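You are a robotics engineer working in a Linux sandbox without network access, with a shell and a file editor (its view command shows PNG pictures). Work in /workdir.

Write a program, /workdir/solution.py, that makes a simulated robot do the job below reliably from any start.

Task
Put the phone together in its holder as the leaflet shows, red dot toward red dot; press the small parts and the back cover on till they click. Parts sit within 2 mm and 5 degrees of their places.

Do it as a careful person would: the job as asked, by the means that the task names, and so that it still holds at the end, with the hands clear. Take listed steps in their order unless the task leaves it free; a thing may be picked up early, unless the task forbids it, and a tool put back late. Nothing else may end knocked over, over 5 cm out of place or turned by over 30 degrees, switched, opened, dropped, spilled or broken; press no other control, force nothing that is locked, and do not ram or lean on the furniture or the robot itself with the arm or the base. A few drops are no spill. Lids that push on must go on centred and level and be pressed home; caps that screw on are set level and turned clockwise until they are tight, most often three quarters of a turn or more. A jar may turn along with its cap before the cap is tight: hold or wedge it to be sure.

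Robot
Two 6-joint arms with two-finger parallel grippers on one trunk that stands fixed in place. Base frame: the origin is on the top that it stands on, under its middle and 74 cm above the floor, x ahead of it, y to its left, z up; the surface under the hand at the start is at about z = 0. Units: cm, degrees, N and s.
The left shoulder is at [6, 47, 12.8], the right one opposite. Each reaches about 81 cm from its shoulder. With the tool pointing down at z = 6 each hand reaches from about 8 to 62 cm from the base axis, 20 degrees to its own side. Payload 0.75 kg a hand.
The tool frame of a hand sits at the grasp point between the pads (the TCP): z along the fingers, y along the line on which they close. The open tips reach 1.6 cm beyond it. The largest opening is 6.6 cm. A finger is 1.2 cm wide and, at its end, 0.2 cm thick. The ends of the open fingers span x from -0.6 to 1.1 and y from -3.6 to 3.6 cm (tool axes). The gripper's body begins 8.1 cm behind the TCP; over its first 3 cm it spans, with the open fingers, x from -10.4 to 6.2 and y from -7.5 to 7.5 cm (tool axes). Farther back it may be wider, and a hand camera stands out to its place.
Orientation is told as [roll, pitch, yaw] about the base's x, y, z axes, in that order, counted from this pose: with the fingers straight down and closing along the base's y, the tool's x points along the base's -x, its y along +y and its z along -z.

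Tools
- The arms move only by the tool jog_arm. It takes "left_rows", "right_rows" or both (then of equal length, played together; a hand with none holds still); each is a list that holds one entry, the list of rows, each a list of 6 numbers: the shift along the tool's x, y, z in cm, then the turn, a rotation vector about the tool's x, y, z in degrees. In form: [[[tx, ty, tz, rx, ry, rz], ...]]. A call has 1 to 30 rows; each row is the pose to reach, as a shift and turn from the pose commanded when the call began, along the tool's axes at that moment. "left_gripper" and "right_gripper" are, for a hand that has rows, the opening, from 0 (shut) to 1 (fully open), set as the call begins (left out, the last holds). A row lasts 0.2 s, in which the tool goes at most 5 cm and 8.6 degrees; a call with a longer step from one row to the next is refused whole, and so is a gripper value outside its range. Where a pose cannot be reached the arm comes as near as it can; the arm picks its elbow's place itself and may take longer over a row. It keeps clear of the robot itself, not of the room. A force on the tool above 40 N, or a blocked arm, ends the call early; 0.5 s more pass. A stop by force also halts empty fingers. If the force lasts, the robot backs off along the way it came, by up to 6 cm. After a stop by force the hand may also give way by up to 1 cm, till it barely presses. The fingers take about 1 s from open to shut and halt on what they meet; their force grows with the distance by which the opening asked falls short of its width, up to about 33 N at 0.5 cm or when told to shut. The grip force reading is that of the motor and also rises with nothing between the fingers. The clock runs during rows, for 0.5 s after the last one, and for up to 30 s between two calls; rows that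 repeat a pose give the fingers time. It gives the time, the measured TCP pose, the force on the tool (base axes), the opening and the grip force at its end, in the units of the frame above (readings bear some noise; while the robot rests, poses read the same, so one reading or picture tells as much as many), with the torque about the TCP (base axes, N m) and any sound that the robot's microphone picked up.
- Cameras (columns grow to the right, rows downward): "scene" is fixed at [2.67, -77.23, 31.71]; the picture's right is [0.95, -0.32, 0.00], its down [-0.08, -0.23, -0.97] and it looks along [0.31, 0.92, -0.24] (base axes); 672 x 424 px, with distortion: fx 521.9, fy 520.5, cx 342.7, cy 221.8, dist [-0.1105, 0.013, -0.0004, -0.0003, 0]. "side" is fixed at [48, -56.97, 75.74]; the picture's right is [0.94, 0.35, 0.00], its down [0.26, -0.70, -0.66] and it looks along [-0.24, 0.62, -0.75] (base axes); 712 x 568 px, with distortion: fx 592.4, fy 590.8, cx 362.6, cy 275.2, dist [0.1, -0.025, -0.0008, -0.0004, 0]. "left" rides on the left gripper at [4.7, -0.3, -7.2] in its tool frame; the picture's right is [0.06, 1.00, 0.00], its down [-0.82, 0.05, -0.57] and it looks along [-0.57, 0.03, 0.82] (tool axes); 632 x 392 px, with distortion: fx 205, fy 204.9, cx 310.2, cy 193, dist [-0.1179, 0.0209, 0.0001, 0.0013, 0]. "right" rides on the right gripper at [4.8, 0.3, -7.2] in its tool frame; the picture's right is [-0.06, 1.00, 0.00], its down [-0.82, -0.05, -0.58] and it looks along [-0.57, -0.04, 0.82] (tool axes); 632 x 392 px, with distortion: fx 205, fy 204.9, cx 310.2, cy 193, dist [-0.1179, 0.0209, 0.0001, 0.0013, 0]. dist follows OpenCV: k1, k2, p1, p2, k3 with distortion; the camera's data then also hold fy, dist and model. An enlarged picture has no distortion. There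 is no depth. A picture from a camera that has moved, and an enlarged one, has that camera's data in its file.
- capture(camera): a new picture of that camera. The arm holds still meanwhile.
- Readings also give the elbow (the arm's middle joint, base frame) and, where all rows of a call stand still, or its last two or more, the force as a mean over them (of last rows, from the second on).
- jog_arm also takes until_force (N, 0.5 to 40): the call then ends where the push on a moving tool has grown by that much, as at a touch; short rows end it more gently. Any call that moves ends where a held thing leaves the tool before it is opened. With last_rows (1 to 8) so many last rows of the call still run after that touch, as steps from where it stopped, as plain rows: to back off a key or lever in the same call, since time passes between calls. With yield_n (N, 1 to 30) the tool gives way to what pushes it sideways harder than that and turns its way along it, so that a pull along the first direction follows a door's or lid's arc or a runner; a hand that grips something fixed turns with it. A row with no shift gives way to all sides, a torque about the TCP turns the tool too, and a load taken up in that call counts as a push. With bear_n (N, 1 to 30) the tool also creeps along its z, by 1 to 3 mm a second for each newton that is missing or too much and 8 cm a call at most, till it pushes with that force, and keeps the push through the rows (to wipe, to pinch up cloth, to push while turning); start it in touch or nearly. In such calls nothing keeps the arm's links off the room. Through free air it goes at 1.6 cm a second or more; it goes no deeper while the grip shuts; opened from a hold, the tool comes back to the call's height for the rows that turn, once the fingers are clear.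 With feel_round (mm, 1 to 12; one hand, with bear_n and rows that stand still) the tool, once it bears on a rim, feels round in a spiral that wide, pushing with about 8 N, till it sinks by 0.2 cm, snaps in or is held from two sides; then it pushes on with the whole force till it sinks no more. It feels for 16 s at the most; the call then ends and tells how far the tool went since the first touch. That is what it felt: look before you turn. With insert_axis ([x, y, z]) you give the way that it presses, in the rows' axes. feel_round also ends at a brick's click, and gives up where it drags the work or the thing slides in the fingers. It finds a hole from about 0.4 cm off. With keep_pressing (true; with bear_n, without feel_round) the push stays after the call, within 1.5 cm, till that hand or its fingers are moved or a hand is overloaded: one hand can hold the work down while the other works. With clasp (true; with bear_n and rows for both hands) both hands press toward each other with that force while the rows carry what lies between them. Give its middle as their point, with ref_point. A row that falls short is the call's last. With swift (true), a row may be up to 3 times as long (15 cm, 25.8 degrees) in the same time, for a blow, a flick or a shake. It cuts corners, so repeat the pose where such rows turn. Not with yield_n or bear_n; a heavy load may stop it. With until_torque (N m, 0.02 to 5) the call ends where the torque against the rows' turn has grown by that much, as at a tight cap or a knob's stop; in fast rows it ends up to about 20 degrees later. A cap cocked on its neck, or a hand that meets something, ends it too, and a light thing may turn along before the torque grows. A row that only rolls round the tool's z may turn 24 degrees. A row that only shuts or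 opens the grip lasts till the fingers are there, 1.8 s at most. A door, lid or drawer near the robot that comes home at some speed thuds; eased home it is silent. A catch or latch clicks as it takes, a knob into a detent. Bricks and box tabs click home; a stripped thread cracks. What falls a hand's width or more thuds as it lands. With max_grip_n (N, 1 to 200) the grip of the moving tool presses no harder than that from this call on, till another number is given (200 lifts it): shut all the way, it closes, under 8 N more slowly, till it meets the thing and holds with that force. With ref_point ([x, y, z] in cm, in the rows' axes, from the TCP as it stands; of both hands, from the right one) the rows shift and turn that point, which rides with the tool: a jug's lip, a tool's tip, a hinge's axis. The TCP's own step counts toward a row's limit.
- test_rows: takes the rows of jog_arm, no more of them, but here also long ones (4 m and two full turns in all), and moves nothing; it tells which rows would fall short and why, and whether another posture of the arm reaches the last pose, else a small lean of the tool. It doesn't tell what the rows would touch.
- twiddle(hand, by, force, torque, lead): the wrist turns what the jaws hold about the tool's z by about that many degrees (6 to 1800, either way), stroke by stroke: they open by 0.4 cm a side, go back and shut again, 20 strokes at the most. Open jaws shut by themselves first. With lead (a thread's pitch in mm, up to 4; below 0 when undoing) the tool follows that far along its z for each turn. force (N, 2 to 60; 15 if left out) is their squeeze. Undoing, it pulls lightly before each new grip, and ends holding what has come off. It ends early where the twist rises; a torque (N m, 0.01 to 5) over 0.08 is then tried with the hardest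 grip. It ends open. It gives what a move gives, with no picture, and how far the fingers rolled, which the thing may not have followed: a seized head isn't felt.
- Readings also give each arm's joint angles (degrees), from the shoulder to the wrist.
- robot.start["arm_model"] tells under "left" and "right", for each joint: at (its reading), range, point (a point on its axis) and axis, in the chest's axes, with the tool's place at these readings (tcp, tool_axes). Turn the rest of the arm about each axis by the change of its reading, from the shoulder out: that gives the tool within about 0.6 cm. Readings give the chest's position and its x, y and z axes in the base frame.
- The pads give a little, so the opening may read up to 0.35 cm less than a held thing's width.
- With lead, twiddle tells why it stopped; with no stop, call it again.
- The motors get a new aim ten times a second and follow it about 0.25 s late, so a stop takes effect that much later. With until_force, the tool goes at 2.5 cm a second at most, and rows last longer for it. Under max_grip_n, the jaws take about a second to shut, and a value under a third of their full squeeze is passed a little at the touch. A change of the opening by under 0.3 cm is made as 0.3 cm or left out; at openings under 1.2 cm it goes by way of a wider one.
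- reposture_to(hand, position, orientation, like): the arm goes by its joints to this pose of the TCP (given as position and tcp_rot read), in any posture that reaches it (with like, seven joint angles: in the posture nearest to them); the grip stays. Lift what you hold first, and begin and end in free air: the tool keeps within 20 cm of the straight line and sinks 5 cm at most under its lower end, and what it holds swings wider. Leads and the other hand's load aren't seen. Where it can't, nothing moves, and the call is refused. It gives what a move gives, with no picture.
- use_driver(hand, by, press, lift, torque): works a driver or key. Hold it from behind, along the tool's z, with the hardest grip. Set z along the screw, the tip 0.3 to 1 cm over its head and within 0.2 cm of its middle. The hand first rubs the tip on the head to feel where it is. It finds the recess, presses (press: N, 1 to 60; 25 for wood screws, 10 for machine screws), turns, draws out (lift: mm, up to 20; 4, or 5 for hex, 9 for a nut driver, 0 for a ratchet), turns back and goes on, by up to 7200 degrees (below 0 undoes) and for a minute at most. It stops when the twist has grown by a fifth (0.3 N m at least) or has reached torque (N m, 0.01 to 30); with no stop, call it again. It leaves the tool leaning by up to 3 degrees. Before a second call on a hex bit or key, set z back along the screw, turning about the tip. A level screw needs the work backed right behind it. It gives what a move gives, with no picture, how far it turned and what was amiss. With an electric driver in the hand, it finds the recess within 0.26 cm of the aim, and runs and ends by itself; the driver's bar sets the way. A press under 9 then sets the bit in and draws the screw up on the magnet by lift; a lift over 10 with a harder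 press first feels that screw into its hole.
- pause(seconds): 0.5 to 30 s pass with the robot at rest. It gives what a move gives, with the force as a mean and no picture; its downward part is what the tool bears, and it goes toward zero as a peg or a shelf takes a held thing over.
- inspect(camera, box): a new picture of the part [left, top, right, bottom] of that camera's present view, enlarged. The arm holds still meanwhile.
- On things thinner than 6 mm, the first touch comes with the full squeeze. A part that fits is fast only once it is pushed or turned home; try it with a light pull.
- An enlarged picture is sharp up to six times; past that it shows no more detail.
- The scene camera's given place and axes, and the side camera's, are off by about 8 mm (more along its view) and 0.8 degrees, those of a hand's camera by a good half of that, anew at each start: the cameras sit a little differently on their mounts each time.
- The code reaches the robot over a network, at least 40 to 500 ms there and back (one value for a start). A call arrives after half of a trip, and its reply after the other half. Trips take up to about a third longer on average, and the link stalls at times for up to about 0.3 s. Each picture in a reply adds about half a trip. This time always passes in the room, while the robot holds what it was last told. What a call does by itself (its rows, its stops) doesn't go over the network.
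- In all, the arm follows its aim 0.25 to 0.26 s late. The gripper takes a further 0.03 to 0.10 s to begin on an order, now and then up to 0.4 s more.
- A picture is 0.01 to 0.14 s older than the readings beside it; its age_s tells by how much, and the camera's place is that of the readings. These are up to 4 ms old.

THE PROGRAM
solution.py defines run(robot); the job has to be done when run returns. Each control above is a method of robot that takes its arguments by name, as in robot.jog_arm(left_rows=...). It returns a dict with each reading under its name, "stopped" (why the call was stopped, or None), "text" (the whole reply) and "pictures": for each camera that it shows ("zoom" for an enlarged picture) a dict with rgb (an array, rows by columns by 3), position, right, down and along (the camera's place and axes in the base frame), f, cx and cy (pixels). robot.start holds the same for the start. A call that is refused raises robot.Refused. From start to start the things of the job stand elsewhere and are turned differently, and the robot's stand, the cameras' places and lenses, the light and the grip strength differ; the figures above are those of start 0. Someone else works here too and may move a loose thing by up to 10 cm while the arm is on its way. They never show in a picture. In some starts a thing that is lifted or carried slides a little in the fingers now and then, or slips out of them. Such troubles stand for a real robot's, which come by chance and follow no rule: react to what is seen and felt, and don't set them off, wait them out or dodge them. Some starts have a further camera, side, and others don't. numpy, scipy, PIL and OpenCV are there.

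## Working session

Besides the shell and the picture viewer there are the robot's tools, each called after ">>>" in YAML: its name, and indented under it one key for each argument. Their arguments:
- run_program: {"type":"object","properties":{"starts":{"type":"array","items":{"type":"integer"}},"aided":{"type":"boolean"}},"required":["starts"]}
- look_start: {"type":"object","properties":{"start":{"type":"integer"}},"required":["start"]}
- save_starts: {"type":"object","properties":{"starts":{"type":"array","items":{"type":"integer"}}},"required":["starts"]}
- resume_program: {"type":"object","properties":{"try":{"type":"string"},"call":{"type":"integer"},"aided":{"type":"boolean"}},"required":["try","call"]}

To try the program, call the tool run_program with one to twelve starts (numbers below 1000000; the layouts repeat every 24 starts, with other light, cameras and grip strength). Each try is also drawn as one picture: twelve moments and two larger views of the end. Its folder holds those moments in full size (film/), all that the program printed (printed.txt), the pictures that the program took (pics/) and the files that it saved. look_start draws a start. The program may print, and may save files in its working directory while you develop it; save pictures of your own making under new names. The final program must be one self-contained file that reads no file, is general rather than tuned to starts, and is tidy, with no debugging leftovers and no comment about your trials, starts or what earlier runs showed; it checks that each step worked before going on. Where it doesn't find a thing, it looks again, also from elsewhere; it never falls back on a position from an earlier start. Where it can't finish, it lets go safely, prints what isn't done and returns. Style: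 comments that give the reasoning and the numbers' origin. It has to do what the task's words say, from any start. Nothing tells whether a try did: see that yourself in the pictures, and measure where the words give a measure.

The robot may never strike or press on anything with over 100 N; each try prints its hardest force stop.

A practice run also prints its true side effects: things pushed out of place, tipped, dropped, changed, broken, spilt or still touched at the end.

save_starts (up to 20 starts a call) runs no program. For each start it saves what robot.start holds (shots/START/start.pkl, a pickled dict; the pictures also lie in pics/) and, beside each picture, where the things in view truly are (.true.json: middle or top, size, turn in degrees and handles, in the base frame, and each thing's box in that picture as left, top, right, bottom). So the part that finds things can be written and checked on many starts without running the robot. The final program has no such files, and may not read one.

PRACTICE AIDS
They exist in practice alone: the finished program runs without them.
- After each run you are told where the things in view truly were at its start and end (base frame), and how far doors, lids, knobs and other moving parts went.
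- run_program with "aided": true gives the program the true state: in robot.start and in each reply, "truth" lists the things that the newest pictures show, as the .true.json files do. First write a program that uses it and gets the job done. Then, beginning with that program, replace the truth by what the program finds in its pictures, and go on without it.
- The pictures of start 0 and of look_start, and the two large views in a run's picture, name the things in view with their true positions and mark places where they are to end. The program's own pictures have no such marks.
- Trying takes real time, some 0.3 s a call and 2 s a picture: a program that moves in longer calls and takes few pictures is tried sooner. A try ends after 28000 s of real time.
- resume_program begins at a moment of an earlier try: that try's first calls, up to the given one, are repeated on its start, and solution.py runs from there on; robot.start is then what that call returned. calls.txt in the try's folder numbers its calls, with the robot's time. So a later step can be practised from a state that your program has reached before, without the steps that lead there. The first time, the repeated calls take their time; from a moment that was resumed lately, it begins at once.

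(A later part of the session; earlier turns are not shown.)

>>> run_program:
  starts: [0,2,3,4,6,7,8,9,10,11,12,13]
  aided: true

```text
start 0: the program ran to its end; ended at 2340 s after 1744 calls; force stops 0; side effects: none; picture: runs/099_start0/film.png
truly, at the start (base frame, cm): phone frame middle [28.1, 29.3, 1.8], turned -79.0 degrees; main board middle [36.6, 37.7, 1.5], turned -79.0 degrees; charging board middle [33.8, -10.2, 1.6], turned -84.0 degrees; phone battery middle [25.6, -30.5, 1.6], turned -84.0 degrees; large camera middle [38.1, 30.3, 1.6], turned -79.0 degrees; small camera middle [39.1, 24.8, 1.6], turned -79.0 degrees; loudspeaker middle [32.0, -15.8, 1.6], turned -84.0 degrees; vibration motor middle [36.8, -15.3, 1.6], turned -84.0 degrees; board shield middle [37.8, -25.9, 1.4], turned -84.0 degrees; connector strip middle [33.0, -26.3, 1.3], turned -84.0 degrees; back cover middle [24.2, -16.8, 1.5], turned -84.0 degrees; blue parts board middle [30.3, -21.4, 0.7], turned -84.0 degrees; blue parts board middle [33.2, 30.4, 0.7], turned -79.0 degrees; leaflet middle [62.0, 4.0, 13.3], turned -87.0 degrees
truly, at the end (base frame, cm): phone frame middle [26.5, 30.1, 1.8], turned -82.0 degrees; main board middle [35.4, 38.1, 1.5], turned -82.0 degrees; charging board middle [33.5, -10.1, 1.6], turned -84.0 degrees; phone battery middle [25.5, -30.5, 1.6], turned -84.0 degrees; large camera middle [36.8, 30.6, 1.6], turned -82.0 degrees; small camera middle [37.3, 24.8, 1.6], turned -82.0 degrees; loudspeaker middle [31.8, -15.8, 1.6], turned -88.0 degrees; vibration motor middle [37.9, -14.9, 0.7], turned -84.0 degrees; board shield middle [37.5, -25.7, 1.4], turned -84.0 degrees; connector strip middle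 [32.8, -26.3, 1.3], turned -84.0 degrees; back cover middle [24.0, -16.8, 1.5], turned -84.0 degrees; blue parts board middle [31.7, 30.9, 0.7], turned -82.0 degrees; blue parts board middle [30.1, -21.4, 0.7], turned -84.0 degrees
ick call 591 hand [ 36.96 -15.53   6.01] open 2.17 the vibration motor is not in its place on the board
LANDED vibration motor [('vibration motor', [37.9, -14.9, 0.7], -84.0, 180, [0.5, 0.8])] pics 144 145 146
DROP loudspeaker 15 down call 639 hand [ 32.29 -15.91   2.15] open 1.44 the right hand lost sight of the right
LANDED loudspeaker [('loudspeaker', [31.8, -15.8, 1.6], -88.0, 0, [1.4, 1.8])] pics 157 158 159
CYCLE frame 6 ok [-0.   -0.   -0.    0.07 -0.02 -0.  ] [-0.   -0.   -0.    0.06 -0.03 -0.02]
CYCLE main board 6 ok [-0.01  0.    0.01 -0.23 -0.06 -0.07] [-0.01  0.    0.02 -0.3   0.11 -0.13]
CYCLE large camera 6 ok [-0.    0.01 -0.   -0.09 -0.42  0.08] [-0.    0.01 -0.   -0.16 -0.71  0.07]
CYCLE small camera 15 ok [-0.    0.   -0.    0.01  0.01 -0.07] [-0.    0.   -0.    0.03  0.05 -0.14]
CYCLE main board 15 ok [-0.01 -0.    0.01 -0.05  0.08  0.  ] [-0.01 -0.    0.01 -0.1   0.17 -0.04]
CYCLE large camera 15 ok [-0.    0.    0.    0.02  0.08 -0.01] [-0.    0.    0.01  0.01  0.19 -0.04]
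CYCLE small camera 15 ok [ 0.01  0.   -0.    0.04  0.29 -0.22] [ 0.    0.   -0.    0.08  0.53 -0.45]
CYCLE frame 15 ok [ 0.    0.   -0.    0.   -0.59  0.02] [-0.   -0.   -0.   -0.03 -0.59  0.01]
CYCLE main board 6 SLID [ 0.01 -0.01 -0.21  0.32 -2.49  0.14] [ 0.02 -0.01 -0.22  0.31 -2.47  0.11]
CYCLE large camera 6 ok [-0.    0.    0.   -0.02 -0.06 -0.  ] [-0.    0.    0.01 -0.03 -0.06 -0.06]
CYCLE small camera 15 ok [ 0.01  0.01  0.    0.   -0.07  0.  ] [ 0.    0.01  0.    0.01 -0.15  0.02]
CYCLE main board 15 ok [-0.02  0.01  0.03  0.78  0.13  0.33] [-0.02  0.    0.04  1.2   0.45  0.41]
CYCLE large camera 15 ok [-0.    0.01 -0.   -0.1  -0.19  0.04] [-0.    0.01 -0.01 -0.16 -0.25  0.02]
CYCLE small camera 15 ok [ 0.01  0.    0.    0.03 -0.01 -0.14] [ 0.01  0.01  0.    0.07  0.04 -0.27]
CYCLE frame 15 ok [-0.    0.   -0.01  0.05  0.01  0.  ] [-0.01 -0.   -0.01  0.05 -0.01 -0.01]
CYCLE main board 6 ok [-0.01  0.    0.01 -0.04  0.08  0.02] [-0.01  0.    0.01 -0.06  0.18 -0.  ]
CYCLE large camera 6 ok [-0.    0.    0.01 -0.   -0.13 -0.02] [-0.    0.    0.01 -0.01 -0.18 -0.03]
CYCLE small camera 15 SLID [ 0.01  0.01 -0.01  3.19 -1.01 -0.55] [ 0.03  0.04 -0.02  8.89 -2.04 -1.35]
CYCLE main board 15 ok [-0.01  0.    0.01 -0.04 -0.02  0.01] [-0.01  0.    0.01 -0.06  0.06 -0.01]
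CYCLE large camera 6 ok [-0.    0.    0.01  0.15 -0.21  0.11] [-0.   -0.    0.02  0.27 -0.33  0.15]
CYCLE small camera 6 ok [ 0.01  0.    0.    0.02 -0.1  -0.07] [ 0.01  0.01  0.    0.04 -0.15 -0.14]

start 2: the program ran to its end; ended at 1867 s after 1672 calls; force stops 0; side effects: none; picture: runs/099_start2/film.png
truly, at the start (base frame, cm): phone frame middle [26.2, 28.5, 1.8], turned -114.0 degrees; main board middle [38.0, 30.5, 1.5], turned -114.0 degrees; charging board middle [33.2, -15.9, 1.6], turned -115.0 degrees; phone battery middle [15.8, -29.3, 1.6], turned -115.0 degrees; large camera middle [35.0, 23.6, 1.6], turned -114.0 degrees; small camera middle [32.7, 18.4, 1.6], turned -114.0 degrees; loudspeaker middle [28.8, -19.8, 1.6], turned -115.0 degrees; vibration motor middle [33.1, -21.9, 1.6], turned -115.0 degrees; board shield middle [28.7, -31.5, 1.4], turned -115.0 degrees; connector strip middle [24.3, -29.5, 1.3], turned -115.0 degrees; back cover middle [21.6, -16.8, 1.5], turned -115.0 degrees; blue parts board middle [24.5, -23.8, 0.7], turned -115.0 degrees; leaflet middle [58.3, 12.4, 13.3], turned -95.0 degrees; blue parts board middle [31.0, 26.4, 0.7], turned -114.0 degrees
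truly, at the end (base frame, cm): phone frame middle [25.4, 29.5, 1.8], turned -116.0 degrees; main board middle [37.4, 31.0, 1.5], turned -116.0 degrees; charging board middle [33.4, -15.9, 1.6], turned -115.0 degrees; phone battery middle [15.9, -29.1, 1.6], turned -115.0 degrees; large camera middle [34.3, 24.1, 1.6], turned -115.0 degrees; small camera middle [32.0, 19.0, 1.6], turned -116.0 degrees; loudspeaker middle [28.7, -19.6, 1.6], turned -116.0 degrees; vibration motor middle [33.8, -20.9, 1.3], turned 164.0 degrees; board shield middle [28.7, -31.1, 1.4], turned -115.0 degrees; connector strip middle [23.2, -28.5, 0.7], turned -119.0 degrees; back cover middle [21.8, -16.7, 1.5], turned -115.0 degrees; blue parts board middle [30.3, 27.1, 0.7], turned -116.0 degrees; blue parts board middle [24.7, -23.8, 0.7], turned -115.0 degrees
1  0.03 -0.48  0.22] [ 0.    0.    0.01  0.07 -0.82  0.33]
CYCLE small camera 15 ok [ 0.01  0.    0.   -0.01  0.25  0.11] [ 0.01  0.    0.   -0.01  0.41  0.17]
CYCLE vibration motor 15 ok [ 0.    0.    0.    0.02 -0.16 -0.11] [-0.06  0.   -0.01  0.03  0.57 -0.12]
CYCLE loudspeaker 6 ok [ 0.01  0.   -0.   -0.    0.28  0.  ] [ 0.    0.01 -0.   -0.01  0.36  0.02]
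CYCLE main board 15 SLID [-0.01 -0.    0.    0.03  0.12  0.05] [-0.01 -0.01 -0.24  0.03 -2.27  0.12]
CYCLE large camera 15 ok [-0.    0.    0.01  0.07  0.04 -0.01] [-0.   -0.    0.02  0.13  0.08 -0.01]
CYCLE small camera 15 ok [ 0.01  0.    0.   -0.02 -0.07  0.13] [ 0.01  0.    0.   -0.04 -0.07  0.23]
CYCLE vibration motor 6 ok [ 0.01  0.01  0.    0.01 -0.03  0.04] [-0.04  0.   -0.    0.03  0.48  0.1 ]
CYCLE loudspeaker 6 ok [ 0.01  0.   -0.    0.05  0.03 -0.18] [ 0.01  0.   -0.    0.08  0.03 -0.25]
CYCLE main board 15 ok [-0.01  0.    0.01  0.19  0.24  0.11] [-0.01  0.    0.01  0.28  0.22  0.09]
CYCLE large camera 6 ok [-0.    0.    0.01  0.04  0.01 -0.  ] [-0.    0.    0.01  0.07  0.02  0.  ]
CYCLE small camera 15 ok [ 0.    0.01  0.   -0.03 -0.34  0.19] [ 0.01  0.    0.   -0.05 -0.48  0.31]
DROP vibration motor 6 pick call 1256 hand [ 32.68 -21.68   2.19] open 1.98 the vibration motor is not where it was
LANDED vibration motor [('vibration motor', [33.6, -20.8, 1.3], 163.0, 90, [0.5, 2.1])] pics 328 329 330
DROP loudspeaker 15 down call 1302 hand [ 28.75 -19.37   2.24] open 1.42 the right hand lost sight of the right
LANDED loudspeaker [('loudspeaker', [28.7, -19.6, 1.6], -116.0, 0, [1.4, 1.8])] pics 341 342 343
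CYCLE main board 15 SLID [-0.01  0.    0.02  0.43  0.42  0.15] [-0.01 -0.   -0.24  0.41 -3.03  0.18]
CYCLE large camera 15 ok [-0.    0.    0.01  0.05  0.06  0.04] [-0.    0.    0.01  0.09  0.14  0.05]
CYCLE small camera 15 ok [ 0.01  0.   -0.   -0.03  0.41  0.14] [ 0.01  0.   -0.   -0.05  0.68  0.24]
CYCLE main board 6 ok [-0.01 -0.    0.   -0.02  0.05  0.04] [-0.01 -0.    0.01 -0.   -0.01  0.02]
CYCLE large camera 6 ok [-0.    0.01  0.   -0.02 -0.03  0.02] [-0.01  0.    0.   -0.02 -0.07  0.03]
CYCLE small camera 15 ok [ 0.    0.   -0.   -0.    0.55  0.01] [ 0.    0.   -0.    0.01  0.89 -0.  ]
CYCLE main board 15 ok [-0.01  0.    0.   -0.01  0.21  0.03] [-0.01  0.    0.01  0.01  0.18  0.01]
CYCLE large camera 6 ok [-0.    0.01  0.    0.02 -0.05  0.08] [-0.    0.01  0.01  0.05 -0.06  0.12]
CYCLE small camera 15 ok [ 0.01  0.    0.   -0.02 -0.23  0.13] [ 0.    0.    0.01 -0.03 -0.29  0.22]

start 3: the program ran to its end; ended at 855 s after 674 calls; force stops 1, the hardest at 40 N; side effects: none; picture: runs/099_start3/film.png
truly, at the start (base frame, cm): phone frame middle [28.8, 25.7, 1.8], turned -73.0 degrees; main board middle [36.4, 34.9, 1.5], turned -73.0 degrees; charging board middle [41.7, -21.5, 1.6], turned -99.0 degrees; phone battery middle [28.8, -39.2, 1.6], turned -99.0 degrees; large camera middle [38.6, 27.7, 1.6], turned -73.0 degrees; small camera middle [40.3, 22.3, 1.6], turned -73.0 degrees; loudspeaker middle [38.6, -26.5, 1.6], turned -99.0 degrees; vibration motor middle [43.3, -27.2, 1.6], turned -99.0 degrees; board shield middle [41.7, -37.7, 1.4], turned -99.0 degrees; connector strip middle [37.0, -37.0, 1.3], turned -99.0 degrees; back cover middle [30.8, -25.5, 1.5], turned -99.0 degrees; leaflet middle [59.8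, -0.5, 13.3], turned -91.0 degrees; blue parts board middle [35.6, -31.5, 0.7], turned -99.0 degrees; blue parts board middle [33.7, 27.2, 0.7], turned -73.0 degrees
truly, at the end (base frame, cm): phone frame middle [39.0, 26.8, 1.8], turned -156.0 degrees; main board middle [36.3, 35.0, 1.5], turned -73.0 degrees; charging board middle [40.7, -21.3, 1.6], turned -97.0 degrees; phone battery middle [28.2, -39.2, 1.6], turned -97.0 degrees; large camera middle [37.7, 28.4, 1.6], turned -67.0 degrees; small camera middle [28.3, 30.0, 1.6], turned 108.0 degrees; loudspeaker middle [39.0, -26.2, 0.7], turned -96.0 degrees; vibration motor middle [43.1, -26.6, 1.0], turned -99.0 degrees; board shield middle [40.8, -37.1, 1.4], turned -97.0 degrees; connector strip middle [36.2, -36.7, 1.3], turned -100.0 degrees; back cover middle [29.9, -25.6, 1.5], turned -97.0 degrees; blue parts board middle [34.8, -31.4, 0.7], turned -97.0 degrees; blue parts board middle [33.7, 27.2, 0.7], turned -73.0 degrees
tery 6 pick call 137 hand [ 37.14 -27.87   6.14] open 6.61 the right arm cannot reach [28. 25.  2.]
LANDED battery [('phone battery', [28.6, -39.2, 1.6], -98.0, 0, [1.4, 1.8])] pics 34 35 36
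DROP connector strip 15 pick call 146 hand [ 33.66 -27.56  14.87] open 6.61 the right arm cannot reach [28. 25.  2.]
LANDED connector strip [('connector strip', [36.8, -36.9, 1.3], -98.0, 0, [1.2, 1.5])] pics 37 38 39
DROP back cover 15 pick call 154 hand [ 33.74 -27.59  14.96] open 6.61 the right arm cannot reach [28. 24.  3.]
LANDED back cover [('back cover', [30.5, -25.5, 1.5], -98.0, 0, [1.3, 1.6])] pics 40 41 42
CYCLE frame 6 ok [ 0.   -0.    0.01  0.03 -0.86 -0.02] [-0.   -0.    0.   -0.03 -0.82 -0.02]
DROP main board 15 pick call 287 hand [22.25 38.06 30.17] open 6.38 the left board was not found
LANDED main board [('main board', [36.4, 34.9, 1.5], -73.0, 0, [1.4, 1.7])] pics 56 57 58
DROP large camera 6 pick call 299 hand [38.07 25.15  5.75] open 6.38 the large camera is not in its place on the board
LANDED large camera [('large camera', [38.6, 27.7, 1.6], -73.0, 0, [1.4, 1.8])] pics 61 62 63
DROP small camera 6 down call 362 hand [26.78 29.15  1.34] open 1.23 the left arm was stopped: stopped (left hand): the force on the tool passed its limit at 4
LANDED small camera [('small camera', [28.3, 30.0, 1.6], 108.0, 0, [1.4, 1.8])] pics 77 78 79
CYCLE vibration motor 15 ok [-0.    0.01  0.    0.   -0.51 -0.07] [-0.    0.01  0.    0.01 -0.7  -0.13]
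CYCLE loudspeaker 15 ok [ 0.    0.    0.    0.    0.11 -0.02] [-0.06  0.01 -0.01  0.01  0.88 -0.04]
CYCLE vibration motor 6 ok [ 0.    0.01  0.   -0.03 -0.64  0.07] [-0.    0.01  0.01 -0.05 -0.9   0.05]
CYCLE loudspeaker 6 SLID [-0.    0.01 -0.2   0.72 -0.08  0.21] [-0.01  0.01 -0.2   0.73  0.04  0.24]
DROP frame 6 pick call 577 hand [36.47 25.1   5.75] open 6.58 the left hand does not see the left
LANDED frame [('phone frame', [39.0, 26.8, 1.8], -156.0, 17, [0.5, 3.2])] pics 128 129 130
CYCLE vibration motor 15 SLID [-0.02 -0.02  0.07 -4.91 -1.23  0.59] [-0.03 -0.02  0.07 -4.94 -1.27  0.7 ]
DROP loudspeaker 6 pick call 648 hand [ 37.94 -25.73   2.18] open 2.52 the loudspeaker is not where it was
LANDED loudspeaker [('loudspeaker', [39.0, -26.2, 0.7], -96.0, 180, [0.5, 0.9])] pics 146 147 148
DROP vibration motor 6 pick call 663 hand [ 43.63 -27.01   6.34] open 2.07 the vibration motor is not in its place on the board
LANDED vibration motor [('vibration motor', [43.1, -26.6, 1.0], -99.0, 90, [0.5, 1.5])] pics 151 152 153

start 4: the program ran to its end; ended at 1853 s after 1535 calls; force stops 0; side effects: none; picture: runs/099_start4/film.png
truly, at the start (base frame, cm): phone frame middle [18.9, 24.5, 1.8], turned -72.0 degrees; main board middle [26.4, 33.8, 1.5], turned -72.0 degrees; charging board middle [34.7, -18.6, 1.6], turned -102.0 degrees; phone battery middle [20.8, -35.6, 1.6], turned -102.0 degrees; large camera middle [28.7, 26.6, 1.6], turned -72.0 degrees; small camera middle [30.4, 21.3, 1.6], turned -72.0 degrees; loudspeaker middle [31.3, -23.4, 1.6], turned -102.0 degrees; vibration motor middle [36.0, -24.4, 1.6], turned -102.0 degrees; board shield middle [33.8, -34.8, 1.4], turned -102.0 degrees; connector strip middle [29.1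, -33.8, 1.3], turned -102.0 degrees; back cover middle [23.6, -22.1, 1.5], turned -102.0 degrees; blue parts board middle [28.0, -28.3, 0.7], turned -102.0 degrees; leaflet middle [57.8, -11.7, 13.3], turned -100.0 degrees; blue parts board middle [23.8, 26.1, 0.7], turned -72.0 degrees
truly, at the end (base frame, cm): phone frame middle [23.0, 14.6, 1.6], turned -79.0 degrees; main board middle [26.8, 33.4, 1.5], turned -72.0 degrees; charging board middle [34.5, -18.5, 1.6], turned -101.0 degrees; phone battery middle [20.7, -35.4, 1.6], turned -102.0 degrees; large camera middle [29.2, 26.0, 1.6], turned -72.0 degrees; small camera middle [32.0, 21.2, 0.7], turned -73.0 degrees; loudspeaker middle [33.1, -23.5, 0.7], turned -102.0 degrees; vibration motor middle [36.1, -22.2, 0.7], turned 77.0 degrees; board shield middle [33.5, -34.3, 1.4], turned -101.0 degrees; connector strip middle [27.6, -33.1, 0.7], turned -105.0 degrees; back cover middle [23.5, -22.0, 1.5], turned -102.0 degrees; blue parts board middle [27.9, -28.2, 0.7], turned -101.0 degrees; blue parts board middle [24.0, 25.8, 0.7], turned -73.0 degrees; leaflet middle [57.8, -11.7, 13.3], turned -100.0 degrees

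DROP vibration motor 15 pick call 634 hand [ 36.3  -24.86   6.24] open 1.9 the vibration motor is not in its place on the board
LANDED vibration motor [('vibration motor', [36.1, -22.2, 0.7], 77.0, 180, [0.5, 0.8])] pics 144 145 146
DROP loudspeaker 15 pick call 655 hand [ 31.97 -23.58   2.25] open 2.47 the loudspeaker is not where it was
LANDED loudspeaker [('loudspeaker', [33.1, -23.5, 0.7], -102.0, 180, [0.5, 0.9])] pics 151 152 153
CYCLE frame 15 ok [-0.   -0.    0.    0.01 -0.35  0.  ] [-0.01  0.   -0.   -0.02 -0.32  0.01]
CYCLE main board 15 ok [-0.01 -0.    0.01  0.21 -0.02  0.01] [-0.01 -0.    0.01  0.24 -0.02  0.01]
CYCLE large camera 6 ok [-0.    0.    0.    0.01 -0.14  0.07] [-0.    0.    0.01  0.03 -0.21  0.09]
CYCLE small camera 15 ok [ 0.    0.   -0.   -0.01  0.94  0.06] [-0.    0.   -0.01 -0.01  1.46  0.07]
CYCLE main board 6 SLID [-0.01  0.   -0.5   0.44 -2.3  -0.16] [-0.01 -0.   -0.5   0.41 -2.34 -0.19]
CYCLE large camera 6 ok [-0.01  0.01 -0.    0.01  0.36 -0.09] [-0.01  0.01 -0.    0.03  0.6  -0.09]
CYCLE small camera 15 ok [-0.   -0.    0.   -0.01  0.02  0.13] [-0.01 -0.    0.   -0.03 -0.    0.2 ]
DROP frame 6 out call 1106 hand [24.87  8.6   6.48] open 4.29 the left arm was stopped: stopped in row 7 (left hand): the held thing left the tool; the 
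LANDED frame [('phone frame', [22.9, 14.7, 1.6], -78.0, 3, [0.8, 2.4])] pics 241 242 243
CYCLE main board 15 SLID [-0.01  0.01 -0.32  0.41 -3.   -0.09] [-0.01  0.01 -0.32  0.35 -3.08 -0.14]
CYCLE large camera 15 ok [ 0.   -0.   -0.   -0.03  0.26 -0.06] [-0.   -0.   -0.   -0.04  0.42 -0.04]
CYCLE small camera 6 ok [ 0.01 -0.    0.01 -0.02 -0.76  0.14] [ 0.   -0.    0.01 -0.03 -1.28  0.22]
CYCLE main board 6 ok [-0.01 -0.    0.01 -0.18 -0.44 -0.11] [-0.01  0.    0.01 -0.34 -0.55 -0.16]
CYCLE large camera 15 ok [-0.    0.01  0.    0.   -0.17  0.11] [-0.    0.01  0.    0.   -0.26  0.17]
DROP small camera 6 pick call 1348 hand [29.97 21.98  5.97] open 2.29 the small camera is not in its place on the board
LANDED small camera [('small camera', [32.2, 21.0, 0.7], -73.0, 180, [0.5, 0.9])] pics 303 304 305
CYCLE main board 15 ok [-0.01 -0.    0.    0.03 -0.03 -0.03] [-0.01 -0.    0.   -0.03 -0.11 -0.05]
CYCLE large camera 15 ok [-0.    0.01  0.   -0.03 -0.33  0.14] [-0.    0.01  0.   -0.05 -0.52  0.19]
CYCLE main board 15 SLID [-0.01 -0.    0.01  0.15  0.08  0.01] [-0.01 -0.   -0.19  0.12 -2.84 -0.06]
CYCLE large camera 15 ok [-0.    0.    0.01  0.04 -0.01  0.09] [-0.    0.    0.01  0.07  0.03  0.13]

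start 6: the program ran to its end; ended at 1513 s after 1227 calls; force stops 0; side effects: none; picture: runs/099_start6/film.png
truly, at the start (base frame, cm): phone frame middle [26.7, 29.3, 1.8], turned -103.0 degrees; main board middle [37.9, 33.5, 1.5], turned -103.0 degrees; charging board middle [27.6, -16.0, 1.6], turned -61.0 degrees; phone battery middle [28.0, -37.9, 1.6], turned -61.0 degrees; large camera middle [36.2, 26.1, 1.6], turned -103.0 degrees; small camera middle [35.0, 20.6, 1.6], turned -103.0 degrees; loudspeaker middle [28.1, -21.9, 1.6], turned -61.0 degrees; vibration motor middle [32.3, -19.6, 1.6], turned -61.0 degrees; board shield middle [37.4, -28.9, 1.4], turned -61.0 degrees; connector strip middle [33.2, -31.2, 1.3], turned -61.0 degrees; back cover middle [21.4, -25.8, 1.5], turned -61.0 degrees; blue parts board middle [28.8, -27.7, 0.7], turned -61.0 degrees; leaflet middle [55.7, 4.7, 13.3], turned -89.0 degrees; blue parts board middle [31.8, 28.1, 0.7], turned -103.0 degrees
truly, at the end (base frame, cm): phone frame middle [24.5, 30.1, 1.8], turned -104.0 degrees; main board middle [35.5, 34.2, 1.5], turned -105.0 degrees; charging board middle [27.1, -16.2, 1.6], turned -61.0 degrees; phone battery middle [27.8, -38.1, 1.6], turned -60.0 degrees; large camera middle [32.1, 27.7, 0.7], turned -104.0 degrees; small camera middle [30.8, 22.5, 0.7], turned -103.0 degrees; loudspeaker middle [27.6, -22.3, 1.6], turned -58.0 degrees; vibration motor middle [32.9, -19.1, 0.7], turned -60.0 degrees; board shield middle [37.1, -29.0, 1.4], turned -60.0 degrees; connector strip middle [33.0, -31.3, 1.3], turned -61.0 degrees; back cover middle [21.0, -26.1, 1.5], turned -60.0 degrees; blue parts board middle [29.3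, 29.0, 0.7], turned -104.0 degrees; blue parts board middle [28.4, -27.9, 0.7], turned -61.0 degrees
98 hand [ 32.29 -19.03   2.24] open 2.18 the vibration motor is not where it was
LANDED vibration motor [('vibration motor', [33.1, -19.0, 0.7], -61.0, 180, [0.5, 0.8])] pics 90 91 92
DROP loudspeaker 15 down call 442 hand [ 28.04 -21.57   2.31] open 1.41 the right hand lost sight of the right
LANDED loudspeaker [('loudspeaker', [27.6, -22.3, 1.6], -58.0, 0, [1.4, 1.8])] pics 103 104 105
CYCLE main board 15 ok [-0.01  0.    0.01 -0.17  0.11 -0.  ] [-0.01  0.    0.02 -0.27  0.14 -0.03]
CYCLE large camera 6 ok [-0.    0.   -0.   -0.06  0.03  0.01] [-0.    0.01 -0.   -0.12  0.06  0.01]
CYCLE small camera 6 ok [ 0.01 -0.01  0.   -0.03  0.07  0.12] [ 0.01 -0.    0.   -0.07 -0.11  0.32]
CYCLE frame 15 ok [-0.   -0.   -0.    0.06 -0.26  0.  ] [-0.01 -0.   -0.    0.11 -0.3   0.01]
CYCLE main board 6 ok [-0.01  0.    0.01  0.1   0.09  0.06] [-0.   -0.    0.01  0.16  0.07  0.07]
DROP large camera 6 down call 733 hand [36.23 26.49  2.13] open 1.54 the left hand lost sight of the left
LANDED large camera [('large camera', [34.6, 26.7, 0.7], -103.0, 0, [0.5, 0.9])] pics 172 173 174
CYCLE small camera 6 ok [ 0.    0.01 -0.   -0.01  0.51  0.01] [ 0.    0.01 -0.   -0.01  0.69  0.03]
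CYCLE main board 6 ok [-0.    0.    0.01  0.02  0.1   0.05] [-0.    0.    0.01  0.02  0.09  0.04]
CYCLE small camera 15 ok [ 0.01 -0.   -0.   -0.05  0.28  0.26] [ 0.01 -0.   -0.   -0.1   0.25  0.53]
CYCLE frame 6 ok [-0.   -0.   -0.    0.1  -0.37  0.01] [-0.02 -0.   -0.01  0.2  -0.35  0.03]
CYCLE main board 6 ok [-0.01 -0.    0.01  0.08  0.07  0.07] [-0.   -0.    0.    0.14 -0.02  0.09]
CYCLE small camera 6 ok [ 0.01  0.01  0.   -0.04  0.23  0.18] [ 0.01  0.01  0.   -0.06  0.17  0.33]
CYCLE main board 15 ok [-0.01 -0.    0.01  0.15  0.11  0.09] [-0.   -0.    0.    0.24  0.11  0.09]
CYCLE small camera 15 ok [ 0.01 -0.    0.   -0.04  0.06  0.19] [ 0.01 -0.    0.   -0.08 -0.21  0.41]
DROP frame 15 pick call 1192 hand [27.19 29.83  1.63] open 0.19 the frame was not caught by the fingers
LANDED frame [('phone frame', [24.5, 30.1, 1.8], -104.0, 0, [1.4, 2.3])] pics 269 270 271
DROP main board 6 pick call 1205 hand [40.17 33.39  5.9 ] open 6.59 the main board is not in its place on the board
LANDED main board [('main board', [35.5, 34.2, 1.5], -105.0, 0, [1.4, 1.7])] pics 274 275 276
DROP small camera 15 pick call 1217 hand [37.25 20.45  5.82] open 2.4 the small camera is not in its place on the board
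LANDED small camera [('small camera', [30.8, 22.5, 0.7], -103.0, 180, [0.5, 0.9])] pics 279 280 281

start 7: the program ran to its end; ended at 1276 s after 996 calls; force stops 0; side effects: none; picture: runs/099_start7/film.png
truly, at the start (base frame, cm): phone frame middle [19.1, 27.2, 1.8], turned -102.0 degrees; main board middle [30.3, 31.5, 1.5], turned -102.0 degrees; charging board middle [37.3, -15.1, 1.6], turned -88.0 degrees; phone battery middle [27.9, -34.9, 1.6], turned -88.0 degrees; large camera middle [28.6, 24.1, 1.6], turned -102.0 degrees; small camera middle [27.5, 18.6, 1.6], turned -102.0 degrees; loudspeaker middle [35.1, -20.6, 1.6], turned -88.0 degrees; vibration motor middle [39.9, -20.4, 1.6], turned -88.0 degrees; board shield middle [40.3, -31.0, 1.4], turned -88.0 degrees; connector strip middle [35.5, -31.2, 1.3], turned -88.0 degrees; back cover middle [27.4, -21.1, 1.5], turned -88.0 degrees; blue parts board middle [33.1, -26.1, 0.7], turned -88.0 degrees; blue parts board middle [24.2, 26.0, 0.7], turned -102.0 degrees; leaflet middle [56.5, -11.6, 13.3], turned -87.0 degrees
truly, at the end (base frame, cm): phone frame middle [21.2, 38.4, 0.9], turned 24.0 degrees; main board middle [30.0, 31.5, 1.5], turned -103.0 degrees; charging board middle [37.1, -15.0, 1.6], turned -87.0 degrees; phone battery middle [27.7, -34.8, 1.6], turned -87.0 degrees; large camera middle [28.3, 24.2, 1.6], turned -103.0 degrees; small camera middle [27.0, 18.9, 1.6], turned -103.0 degrees; loudspeaker middle [35.0, -20.3, 1.6], turned -77.0 degrees; vibration motor middle [39.7, -22.4, 0.7], turned 93.0 degrees; board shield middle [39.9, -30.6, 1.4], turned -87.0 degrees; connector strip middle [33.9, -30.9, 0.7], turned -91.0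 degrees; back cover middle [27.2, -21.1, 1.5], turned -87.0 degrees; blue parts board middle [23.9, 26.2, 0.7], turned -103.0 degrees; blue parts board middle [33.0, -26.0, 0.7], turned -87.0 degrees; leaflet middle [56.5, -11.6, 13.3], turned -87.0 degrees
 camera 6 ok [ 0.01  0.01  0.01  0.04 -0.5  -0.11] [ 0.01  0.01  0.01  0.08 -0.78 -0.15]
CYCLE vibration motor 6 ok [ 0.01  0.    0.   -0.01 -0.1  -0.01] [ 0.    0.    0.   -0.02 -0.17 -0.  ]
CYCLE loudspeaker 6 ok [ 0.    0.   -0.   -0.01  0.1  -0.04] [ 0.    0.   -0.   -0.01  0.14 -0.08]
CYCLE main board 15 ok [-0.01 -0.    0.01 -0.27  0.03 -0.09] [-0.01 -0.    0.02 -0.41  0.06 -0.13]
CYCLE large camera 6 ok [-0.    0.    0.    0.02  0.14  0.04] [-0.01  0.    0.01  0.05  0.28  0.07]
CYCLE small camera 15 ok [ 0.    0.01  0.   -0.02  0.09  0.06] [-0.    0.01  0.   -0.03  0.15  0.12]
CYCLE vibration motor 6 SLID [-0.05  0.01  0.08 -0.09 -3.21 -0.04] [-0.06  0.01  0.08 -0.09 -3.28 -0.07]
CYCLE loudspeaker 6 SLID [-0.02  0.    0.02  0.01 -2.31  0.01] [-0.03  0.    0.03  0.04 -3.44 -0.06]
CYCLE frame 6 ok [-0.01  0.   -0.   -0.04 -0.28  0.  ] [-0.01  0.   -0.   -0.04 -0.24  0.02]
DROP main board 6 pick call 776 hand [21.97 38.13 30.06] open 6.37 the left board was not found
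  further the left arm was stopped: stopped in row 11 (left hand): the arm was blocked (upper arm on something outside); the commanded pose is now the measured one
DROP large camera 15 pick call 783 hand [29.04 23.78  6.01] open 6.37 the large camera is not in its place on the board
LANDED large camera [('large camera', [28.4, 24.2, 1.6], -103.0, 0, [1.4, 1.8])] pics 179 180 181
DROP small camera 15 pick call 807 hand [21.93 37.92 30.01] open 6.37 the left board was not found
  further the left arm was stopped: stopped in row 10 (left hand): the arm was blocked (upper arm on something outside); the commanded pose is now the measured one
CYCLE vibration motor 6 ok [ 0.01 -0.    0.    0.01 -0.48 -0.08] [ 0.01 -0.    0.    0.02 -0.65 -0.11]
CYCLE loudspeaker 15 ok [ 0.    0.01 -0.   -0.01 -0.08  0.01] [ 0.    0.01 -0.   -0.02 -0.13  0.01]
DROP vibration motor 6 pick call 928 hand [ 39.71 -19.78   2.18] open 2.08 the vibration motor is not where it was
LANDED vibration motor [('vibration motor', [39.6, -22.4, 0.7], 94.0, 180, [0.5, 0.9])] pics 209 210 211
DROP loudspeaker 6 down call 974 hand [ 35.31 -19.6    2.08] open 1.46 the right hand lost sight of the right
LANDED loudspeaker [('loudspeaker', [35.0, -20.3, 1.6], -77.0, 0, [1.4, 1.8])] pics 222 223 224
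DROP frame 6 pick call 986 hand [22.45 38.61 20.15] open 6.6 the left arm was stopped: stopped in row 3 (left hand): the arm was blocked (upper arm on 
LANDED frame [('phone frame', [21.2, 38.4, 0.9], 24.0, 4, [0.0, 1.8])] pics 225 226 227

start 8: the program ran to its end; ended at 1749 s after 1155 calls; force stops 0; side effects: none; picture: runs/099_start8/film.png
truly, at the start (base frame, cm): phone frame middle [21.3, 27.7, 1.8], turned -115.0 degrees; main board middle [33.1, 29.5, 1.5], turned -115.0 degrees; charging board middle [32.0, -14.5, 1.6], turned -79.0 degrees; phone battery middle [25.6, -35.5, 1.6], turned -79.0 degrees; large camera middle [29.9, 22.6, 1.6], turned -115.0 degrees; small camera middle [27.6, 17.5, 1.6], turned -115.0 degrees; loudspeaker middle [30.7, -20.3, 1.6], turned -79.0 degrees; vibration motor middle [35.4, -19.4, 1.6], turned -79.0 degrees; board shield middle [37.4, -29.8, 1.4], turned -79.0 degrees; connector strip middle [32.7, -30.7, 1.3], turned -79.0 degrees; back cover middle [23.1, -21.9, 1.5], turned -79.0 degrees; leaflet middle [55.5, 7.1, 13.3], turned -88.0 degrees; blue parts board middle [29.5, -26.0, 0.7], turned -79.0 degrees; blue parts board middle [26.0, 25.5, 0.7], turned -115.0 degrees
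truly, at the end (base frame, cm): phone frame middle [22.1, 9.5, 2.3], turned -99.0 degrees; main board middle [33.1, 29.4, 1.5], turned -114.0 degrees; charging board middle [31.9, -14.5, 1.6], turned -79.0 degrees; phone battery middle [25.5, -35.4, 1.6], turned -79.0 degrees; large camera middle [30.4, 22.7, 1.6], turned -113.0 degrees; small camera middle [29.6, 16.9, 0.7], turned -116.0 degrees; loudspeaker middle [30.6, -20.3, 1.6], turned -79.0 degrees; vibration motor middle [35.0, -18.6, 1.3], turned -79.0 degrees; board shield middle [37.0, -29.5, 1.4], turned -79.0 degrees; connector strip middle [31.0, -30.6, 0.7], turned -83.0 degrees; back cover middle [23.0, -21.9, 1.5], turned -79.0 degrees; blue parts board middle [26.1, 25.3, 0.7], turned -115.0 degrees; blue parts board middle [29.5, -26.0, 0.7], turned -79.0 degrees
-0.05]
CYCLE small camera 6 ok [ 0.01  0.    0.    0.01 -0.27 -0.06] [ 0.01  0.    0.    0.03 -0.34 -0.1 ]
CYCLE vibration motor 6 SLID [-0.01 -0.05 -0.15 -7.02  0.66  0.92] [-0.01 -0.05 -0.15 -7.08  0.77  1.02]
CYCLE loudspeaker 6 ok [ 0.01  0.   -0.    0.08  0.08 -0.19] [ 0.01  0.   -0.    0.15  0.18 -0.25]
CYCLE main board 15 ok [-0.01 -0.    0.01 -0.04 -0.03  0.05] [-0.   -0.    0.01 -0.08 -0.05  0.03]
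CYCLE large camera 6 ok [ 0.    0.    0.    0.03 -0.14  0.13] [ 0.    0.    0.01  0.08 -0.18  0.19]
CYCLE small camera 15 ok [ 0.   -0.01 -0.   -0.06 -0.12  0.25] [ 0.   -0.01 -0.   -0.12 -0.23  0.52]
DROP vibration motor 15 pick call 646 hand [ 35.7  -18.62   2.25] open 2.16 the vibration motor is not where it was
LANDED vibration motor [('vibration motor', [34.8, -18.6, 1.3], -80.0, 70, [0.5, 2.1])] pics 146 147 148
DROP loudspeaker 15 down call 690 hand [ 31.36 -20.26   1.96] open 1.44 the right hand lost sight of the right
LANDED loudspeaker [('loudspeaker', [30.6, -20.3, 1.6], -79.0, 0, [1.4, 1.8])] pics 160 161 162
DROP frame 6 back call 746 hand [22.48 17.28  5.92] open 4.36 the left arm was stopped: stopped in row 7 (left hand): the held thing left the tool; the 
LANDED frame [('phone frame', [22.1, 9.3, 2.3], -99.0, 11, [0.5, 4.1])] pics 172 173 174
CYCLE main board 6 ok [-0.01 -0.   -0.    0.01 -0.03  0.08] [-0.01 -0.   -0.    0.07 -0.11  0.07]
CYCLE large camera 15 ok [-0.    0.    0.   -0.   -0.    0.07] [-0.    0.    0.    0.    0.02  0.12]
CYCLE small camera 6 SLID [ 0.01 -0.05 -0.01 -6.03 -0.96  0.64] [ 0.01 -0.05 -0.01 -6.08 -1.01  0.78]
CYCLE main board 6 ok [-0.01 -0.    0.    0.08 -0.21  0.08] [-0.01  0.    0.    0.15 -0.33  0.09]
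DROP large camera 15 pick call 973 hand [30.86 23.52  2.22] open 2.66 the large camera is not where it was
LANDED large camera [('large camera', [30.5, 22.7, 1.6], -113.0, 0, [1.4, 1.8])] pics 223 224 225
DROP small camera 6 pick call 986 hand [28.22 18.93  6.12] open 2.28 the small camera is not in its place on the board
LANDED small camera [('small camera', [29.7, 16.8, 0.7], -116.0, 180, [0.5, 0.9])] pics 228 229 230
CYCLE main board 15 SLID [-0.02 -0.   -0.38  0.21 -1.94  0.03] [-0.02 -0.   -0.38  0.27 -2.06  0.02]
CYCLE main board 15 ok [-0.01 -0.   -0.    0.1  -0.02  0.09] [-0.01 -0.   -0.    0.19 -0.1   0.11]
CYCLE main board 6 ok [-0.02 -0.    0.01 -0.37 -0.05 -0.04] [-0.02  0.    0.02 -0.46 -0.07 -0.12]
CYCLE main board 6 ok [-0.01 -0.    0.01 -0.3  -0.08 -0.01] [-0.02 -0.    0.01 -0.35 -0.12 -0.07]

start 9: the program ran to its end; ended at 2072 s after 1740 calls; force stops 0; side effects: none; picture: runs/099_start9/film.png
truly, at the start (base frame, cm): phone frame middle [22.9, 30.5, 1.8], turned -114.0 degrees; main board middle [34.7, 32.5, 1.5], turned -114.0 degrees; charging board middle [31.8, -12.9, 1.6], turned -82.0 degrees; phone battery middle [24.5, -33.6, 1.6], turned -82.0 degrees; large camera middle [31.6, 25.6, 1.6], turned -114.0 degrees; small camera middle [29.3, 20.4, 1.6], turned -114.0 degrees; loudspeaker middle [30.2, -18.6, 1.6], turned -82.0 degrees; vibration motor middle [34.9, -17.9, 1.6], turned -82.0 degrees; board shield middle [36.5, -28.4, 1.4], turned -82.0 degrees; connector strip middle [31.7, -29.1, 1.3], turned -82.0 degrees; back cover middle [22.5, -20.0, 1.5], turned -82.0 degrees; leaflet middle [54.5, -2.1, 13.3], turned -85.0 degrees; blue parts board middle [27.6, 28.4, 0.7], turned -114.0 degrees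; blue parts board middle [28.8, -24.3, 0.7], turned -82.0 degrees
truly, at the end (base frame, cm): phone frame middle [22.9, 30.3, 1.8], turned -114.0 degrees; main board middle [34.6, 32.3, 1.5], turned -114.0 degrees; charging board middle [31.7, -12.9, 1.6], turned -81.0 degrees; phone battery middle [24.5, -33.5, 1.6], turned -82.0 degrees; large camera middle [31.8, 25.4, 1.6], turned -114.0 degrees; small camera middle [29.5, 20.3, 1.6], turned -115.0 degrees; loudspeaker middle [30.1, -18.6, 1.6], turned -82.0 degrees; vibration motor middle [35.5, -17.5, 1.0], turned -82.0 degrees; board shield middle [36.4, -28.3, 1.4], turned -82.0 degrees; connector strip middle [31.7, -29.0, 1.3], turned -82.0 degrees; back cover middle [22.5, -19.9, 1.5], turned -82.0 degrees; blue parts board middle [27.6, 28.2, 0.7], turned -114.0 degrees; blue parts board middle [28.8, -24.2, 0.7], turned -82.0 degrees
tor 6 pick call 615 hand [ 35.86 -18.93   6.1 ] open 2.11 the vibration motor is not in its place on the board
LANDED vibration motor [('vibration motor', [35.5, -17.5, 1.0], -82.0, 90, [0.5, 1.5])] pics 143 144 145
DROP loudspeaker 15 down call 660 hand [ 31.57 -19.32   2.15] open 1.42 the right hand lost sight of the right
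LANDED loudspeaker [('loudspeaker', [30.1, -18.6, 1.6], -82.0, 0, [1.4, 1.8])] pics 156 157 158
CYCLE frame 15 ok [-0.01  0.   -0.01 -0.03 -0.1  -0.  ] [-0.02  0.   -0.01 -0.04 -0.1   0.  ]
CYCLE main board 15 ok [-0.01 -0.    0.01  0.16 -0.06  0.09] [-0.   -0.    0.    0.2  -0.03  0.1 ]
CYCLE large camera 15 ok [-0.   -0.    0.01  0.12 -0.12  0.09] [-0.   -0.    0.02  0.23 -0.19  0.13]
CYCLE small camera 6 ok [ 0.    0.    0.    0.   -0.12 -0.04] [ 0.    0.    0.    0.01 -0.13 -0.06]
CYCLE main board 6 ok [-0.01  0.    0.01 -0.12 -0.02 -0.01] [-0.01  0.    0.01 -0.17 -0.   -0.03]
CYCLE large camera 6 ok [-0.    0.01  0.   -0.02 -0.01  0.02] [-0.    0.01 -0.   -0.04  0.04 -0.  ]
CYCLE small camera 15 ok [ 0.01  0.01  0.    0.01  0.16 -0.07] [ 0.    0.01  0.    0.02  0.29 -0.11]
CYCLE frame 6 ok [-0.01 -0.   -0.   -0.04 -0.08 -0.01] [-0.02 -0.   -0.   -0.01 -0.06  0.  ]
CYCLE main board 6 ok [-0.01  0.    0.01 -0.23 -0.12 -0.06] [-0.01  0.    0.01 -0.32 -0.09 -0.08]
CYCLE large camera 6 ok [-0.    0.    0.01  0.08  0.15  0.03] [-0.    0.    0.01  0.16  0.3   0.02]
CYCLE small camera 6 ok [ 0.01 -0.    0.   -0.05 -0.16  0.16] [ 0.01 -0.    0.   -0.1  -0.27  0.32]
CYCLE main board 15 ok [-0.01 -0.    0.    0.05 -0.1   0.08] [-0.   -0.    0.    0.08 -0.09  0.09]
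CYCLE large camera 6 ok [-0.    0.    0.    0.04  0.    0.09] [-0.    0.    0.01  0.1   0.04  0.15]
CYCLE small camera 15 ok [ 0.01  0.    0.01 -0.01 -0.56  0.01] [ 0.01  0.    0.01 -0.01 -0.76  0.02]
CYCLE frame 15 ok [-0.01 -0.   -0.   -0.06 -0.15  0.  ] [-0.02  0.   -0.   -0.05 -0.15  0.01]
CYCLE main board 6 ok [-0.   -0.    0.01  0.04 -0.09  0.02] [-0.   -0.    0.01  0.03 -0.07  0.02]
CYCLE large camera 15 ok [-0.    0.    0.   -0.02  0.01 -0.  ] [-0.    0.    0.01 -0.03  0.    0.  ]
CYCLE small camera 15 ok [ 0.    0.    0.    0.01 -0.19 -0.06] [ 0.    0.    0.    0.02 -0.2  -0.09]
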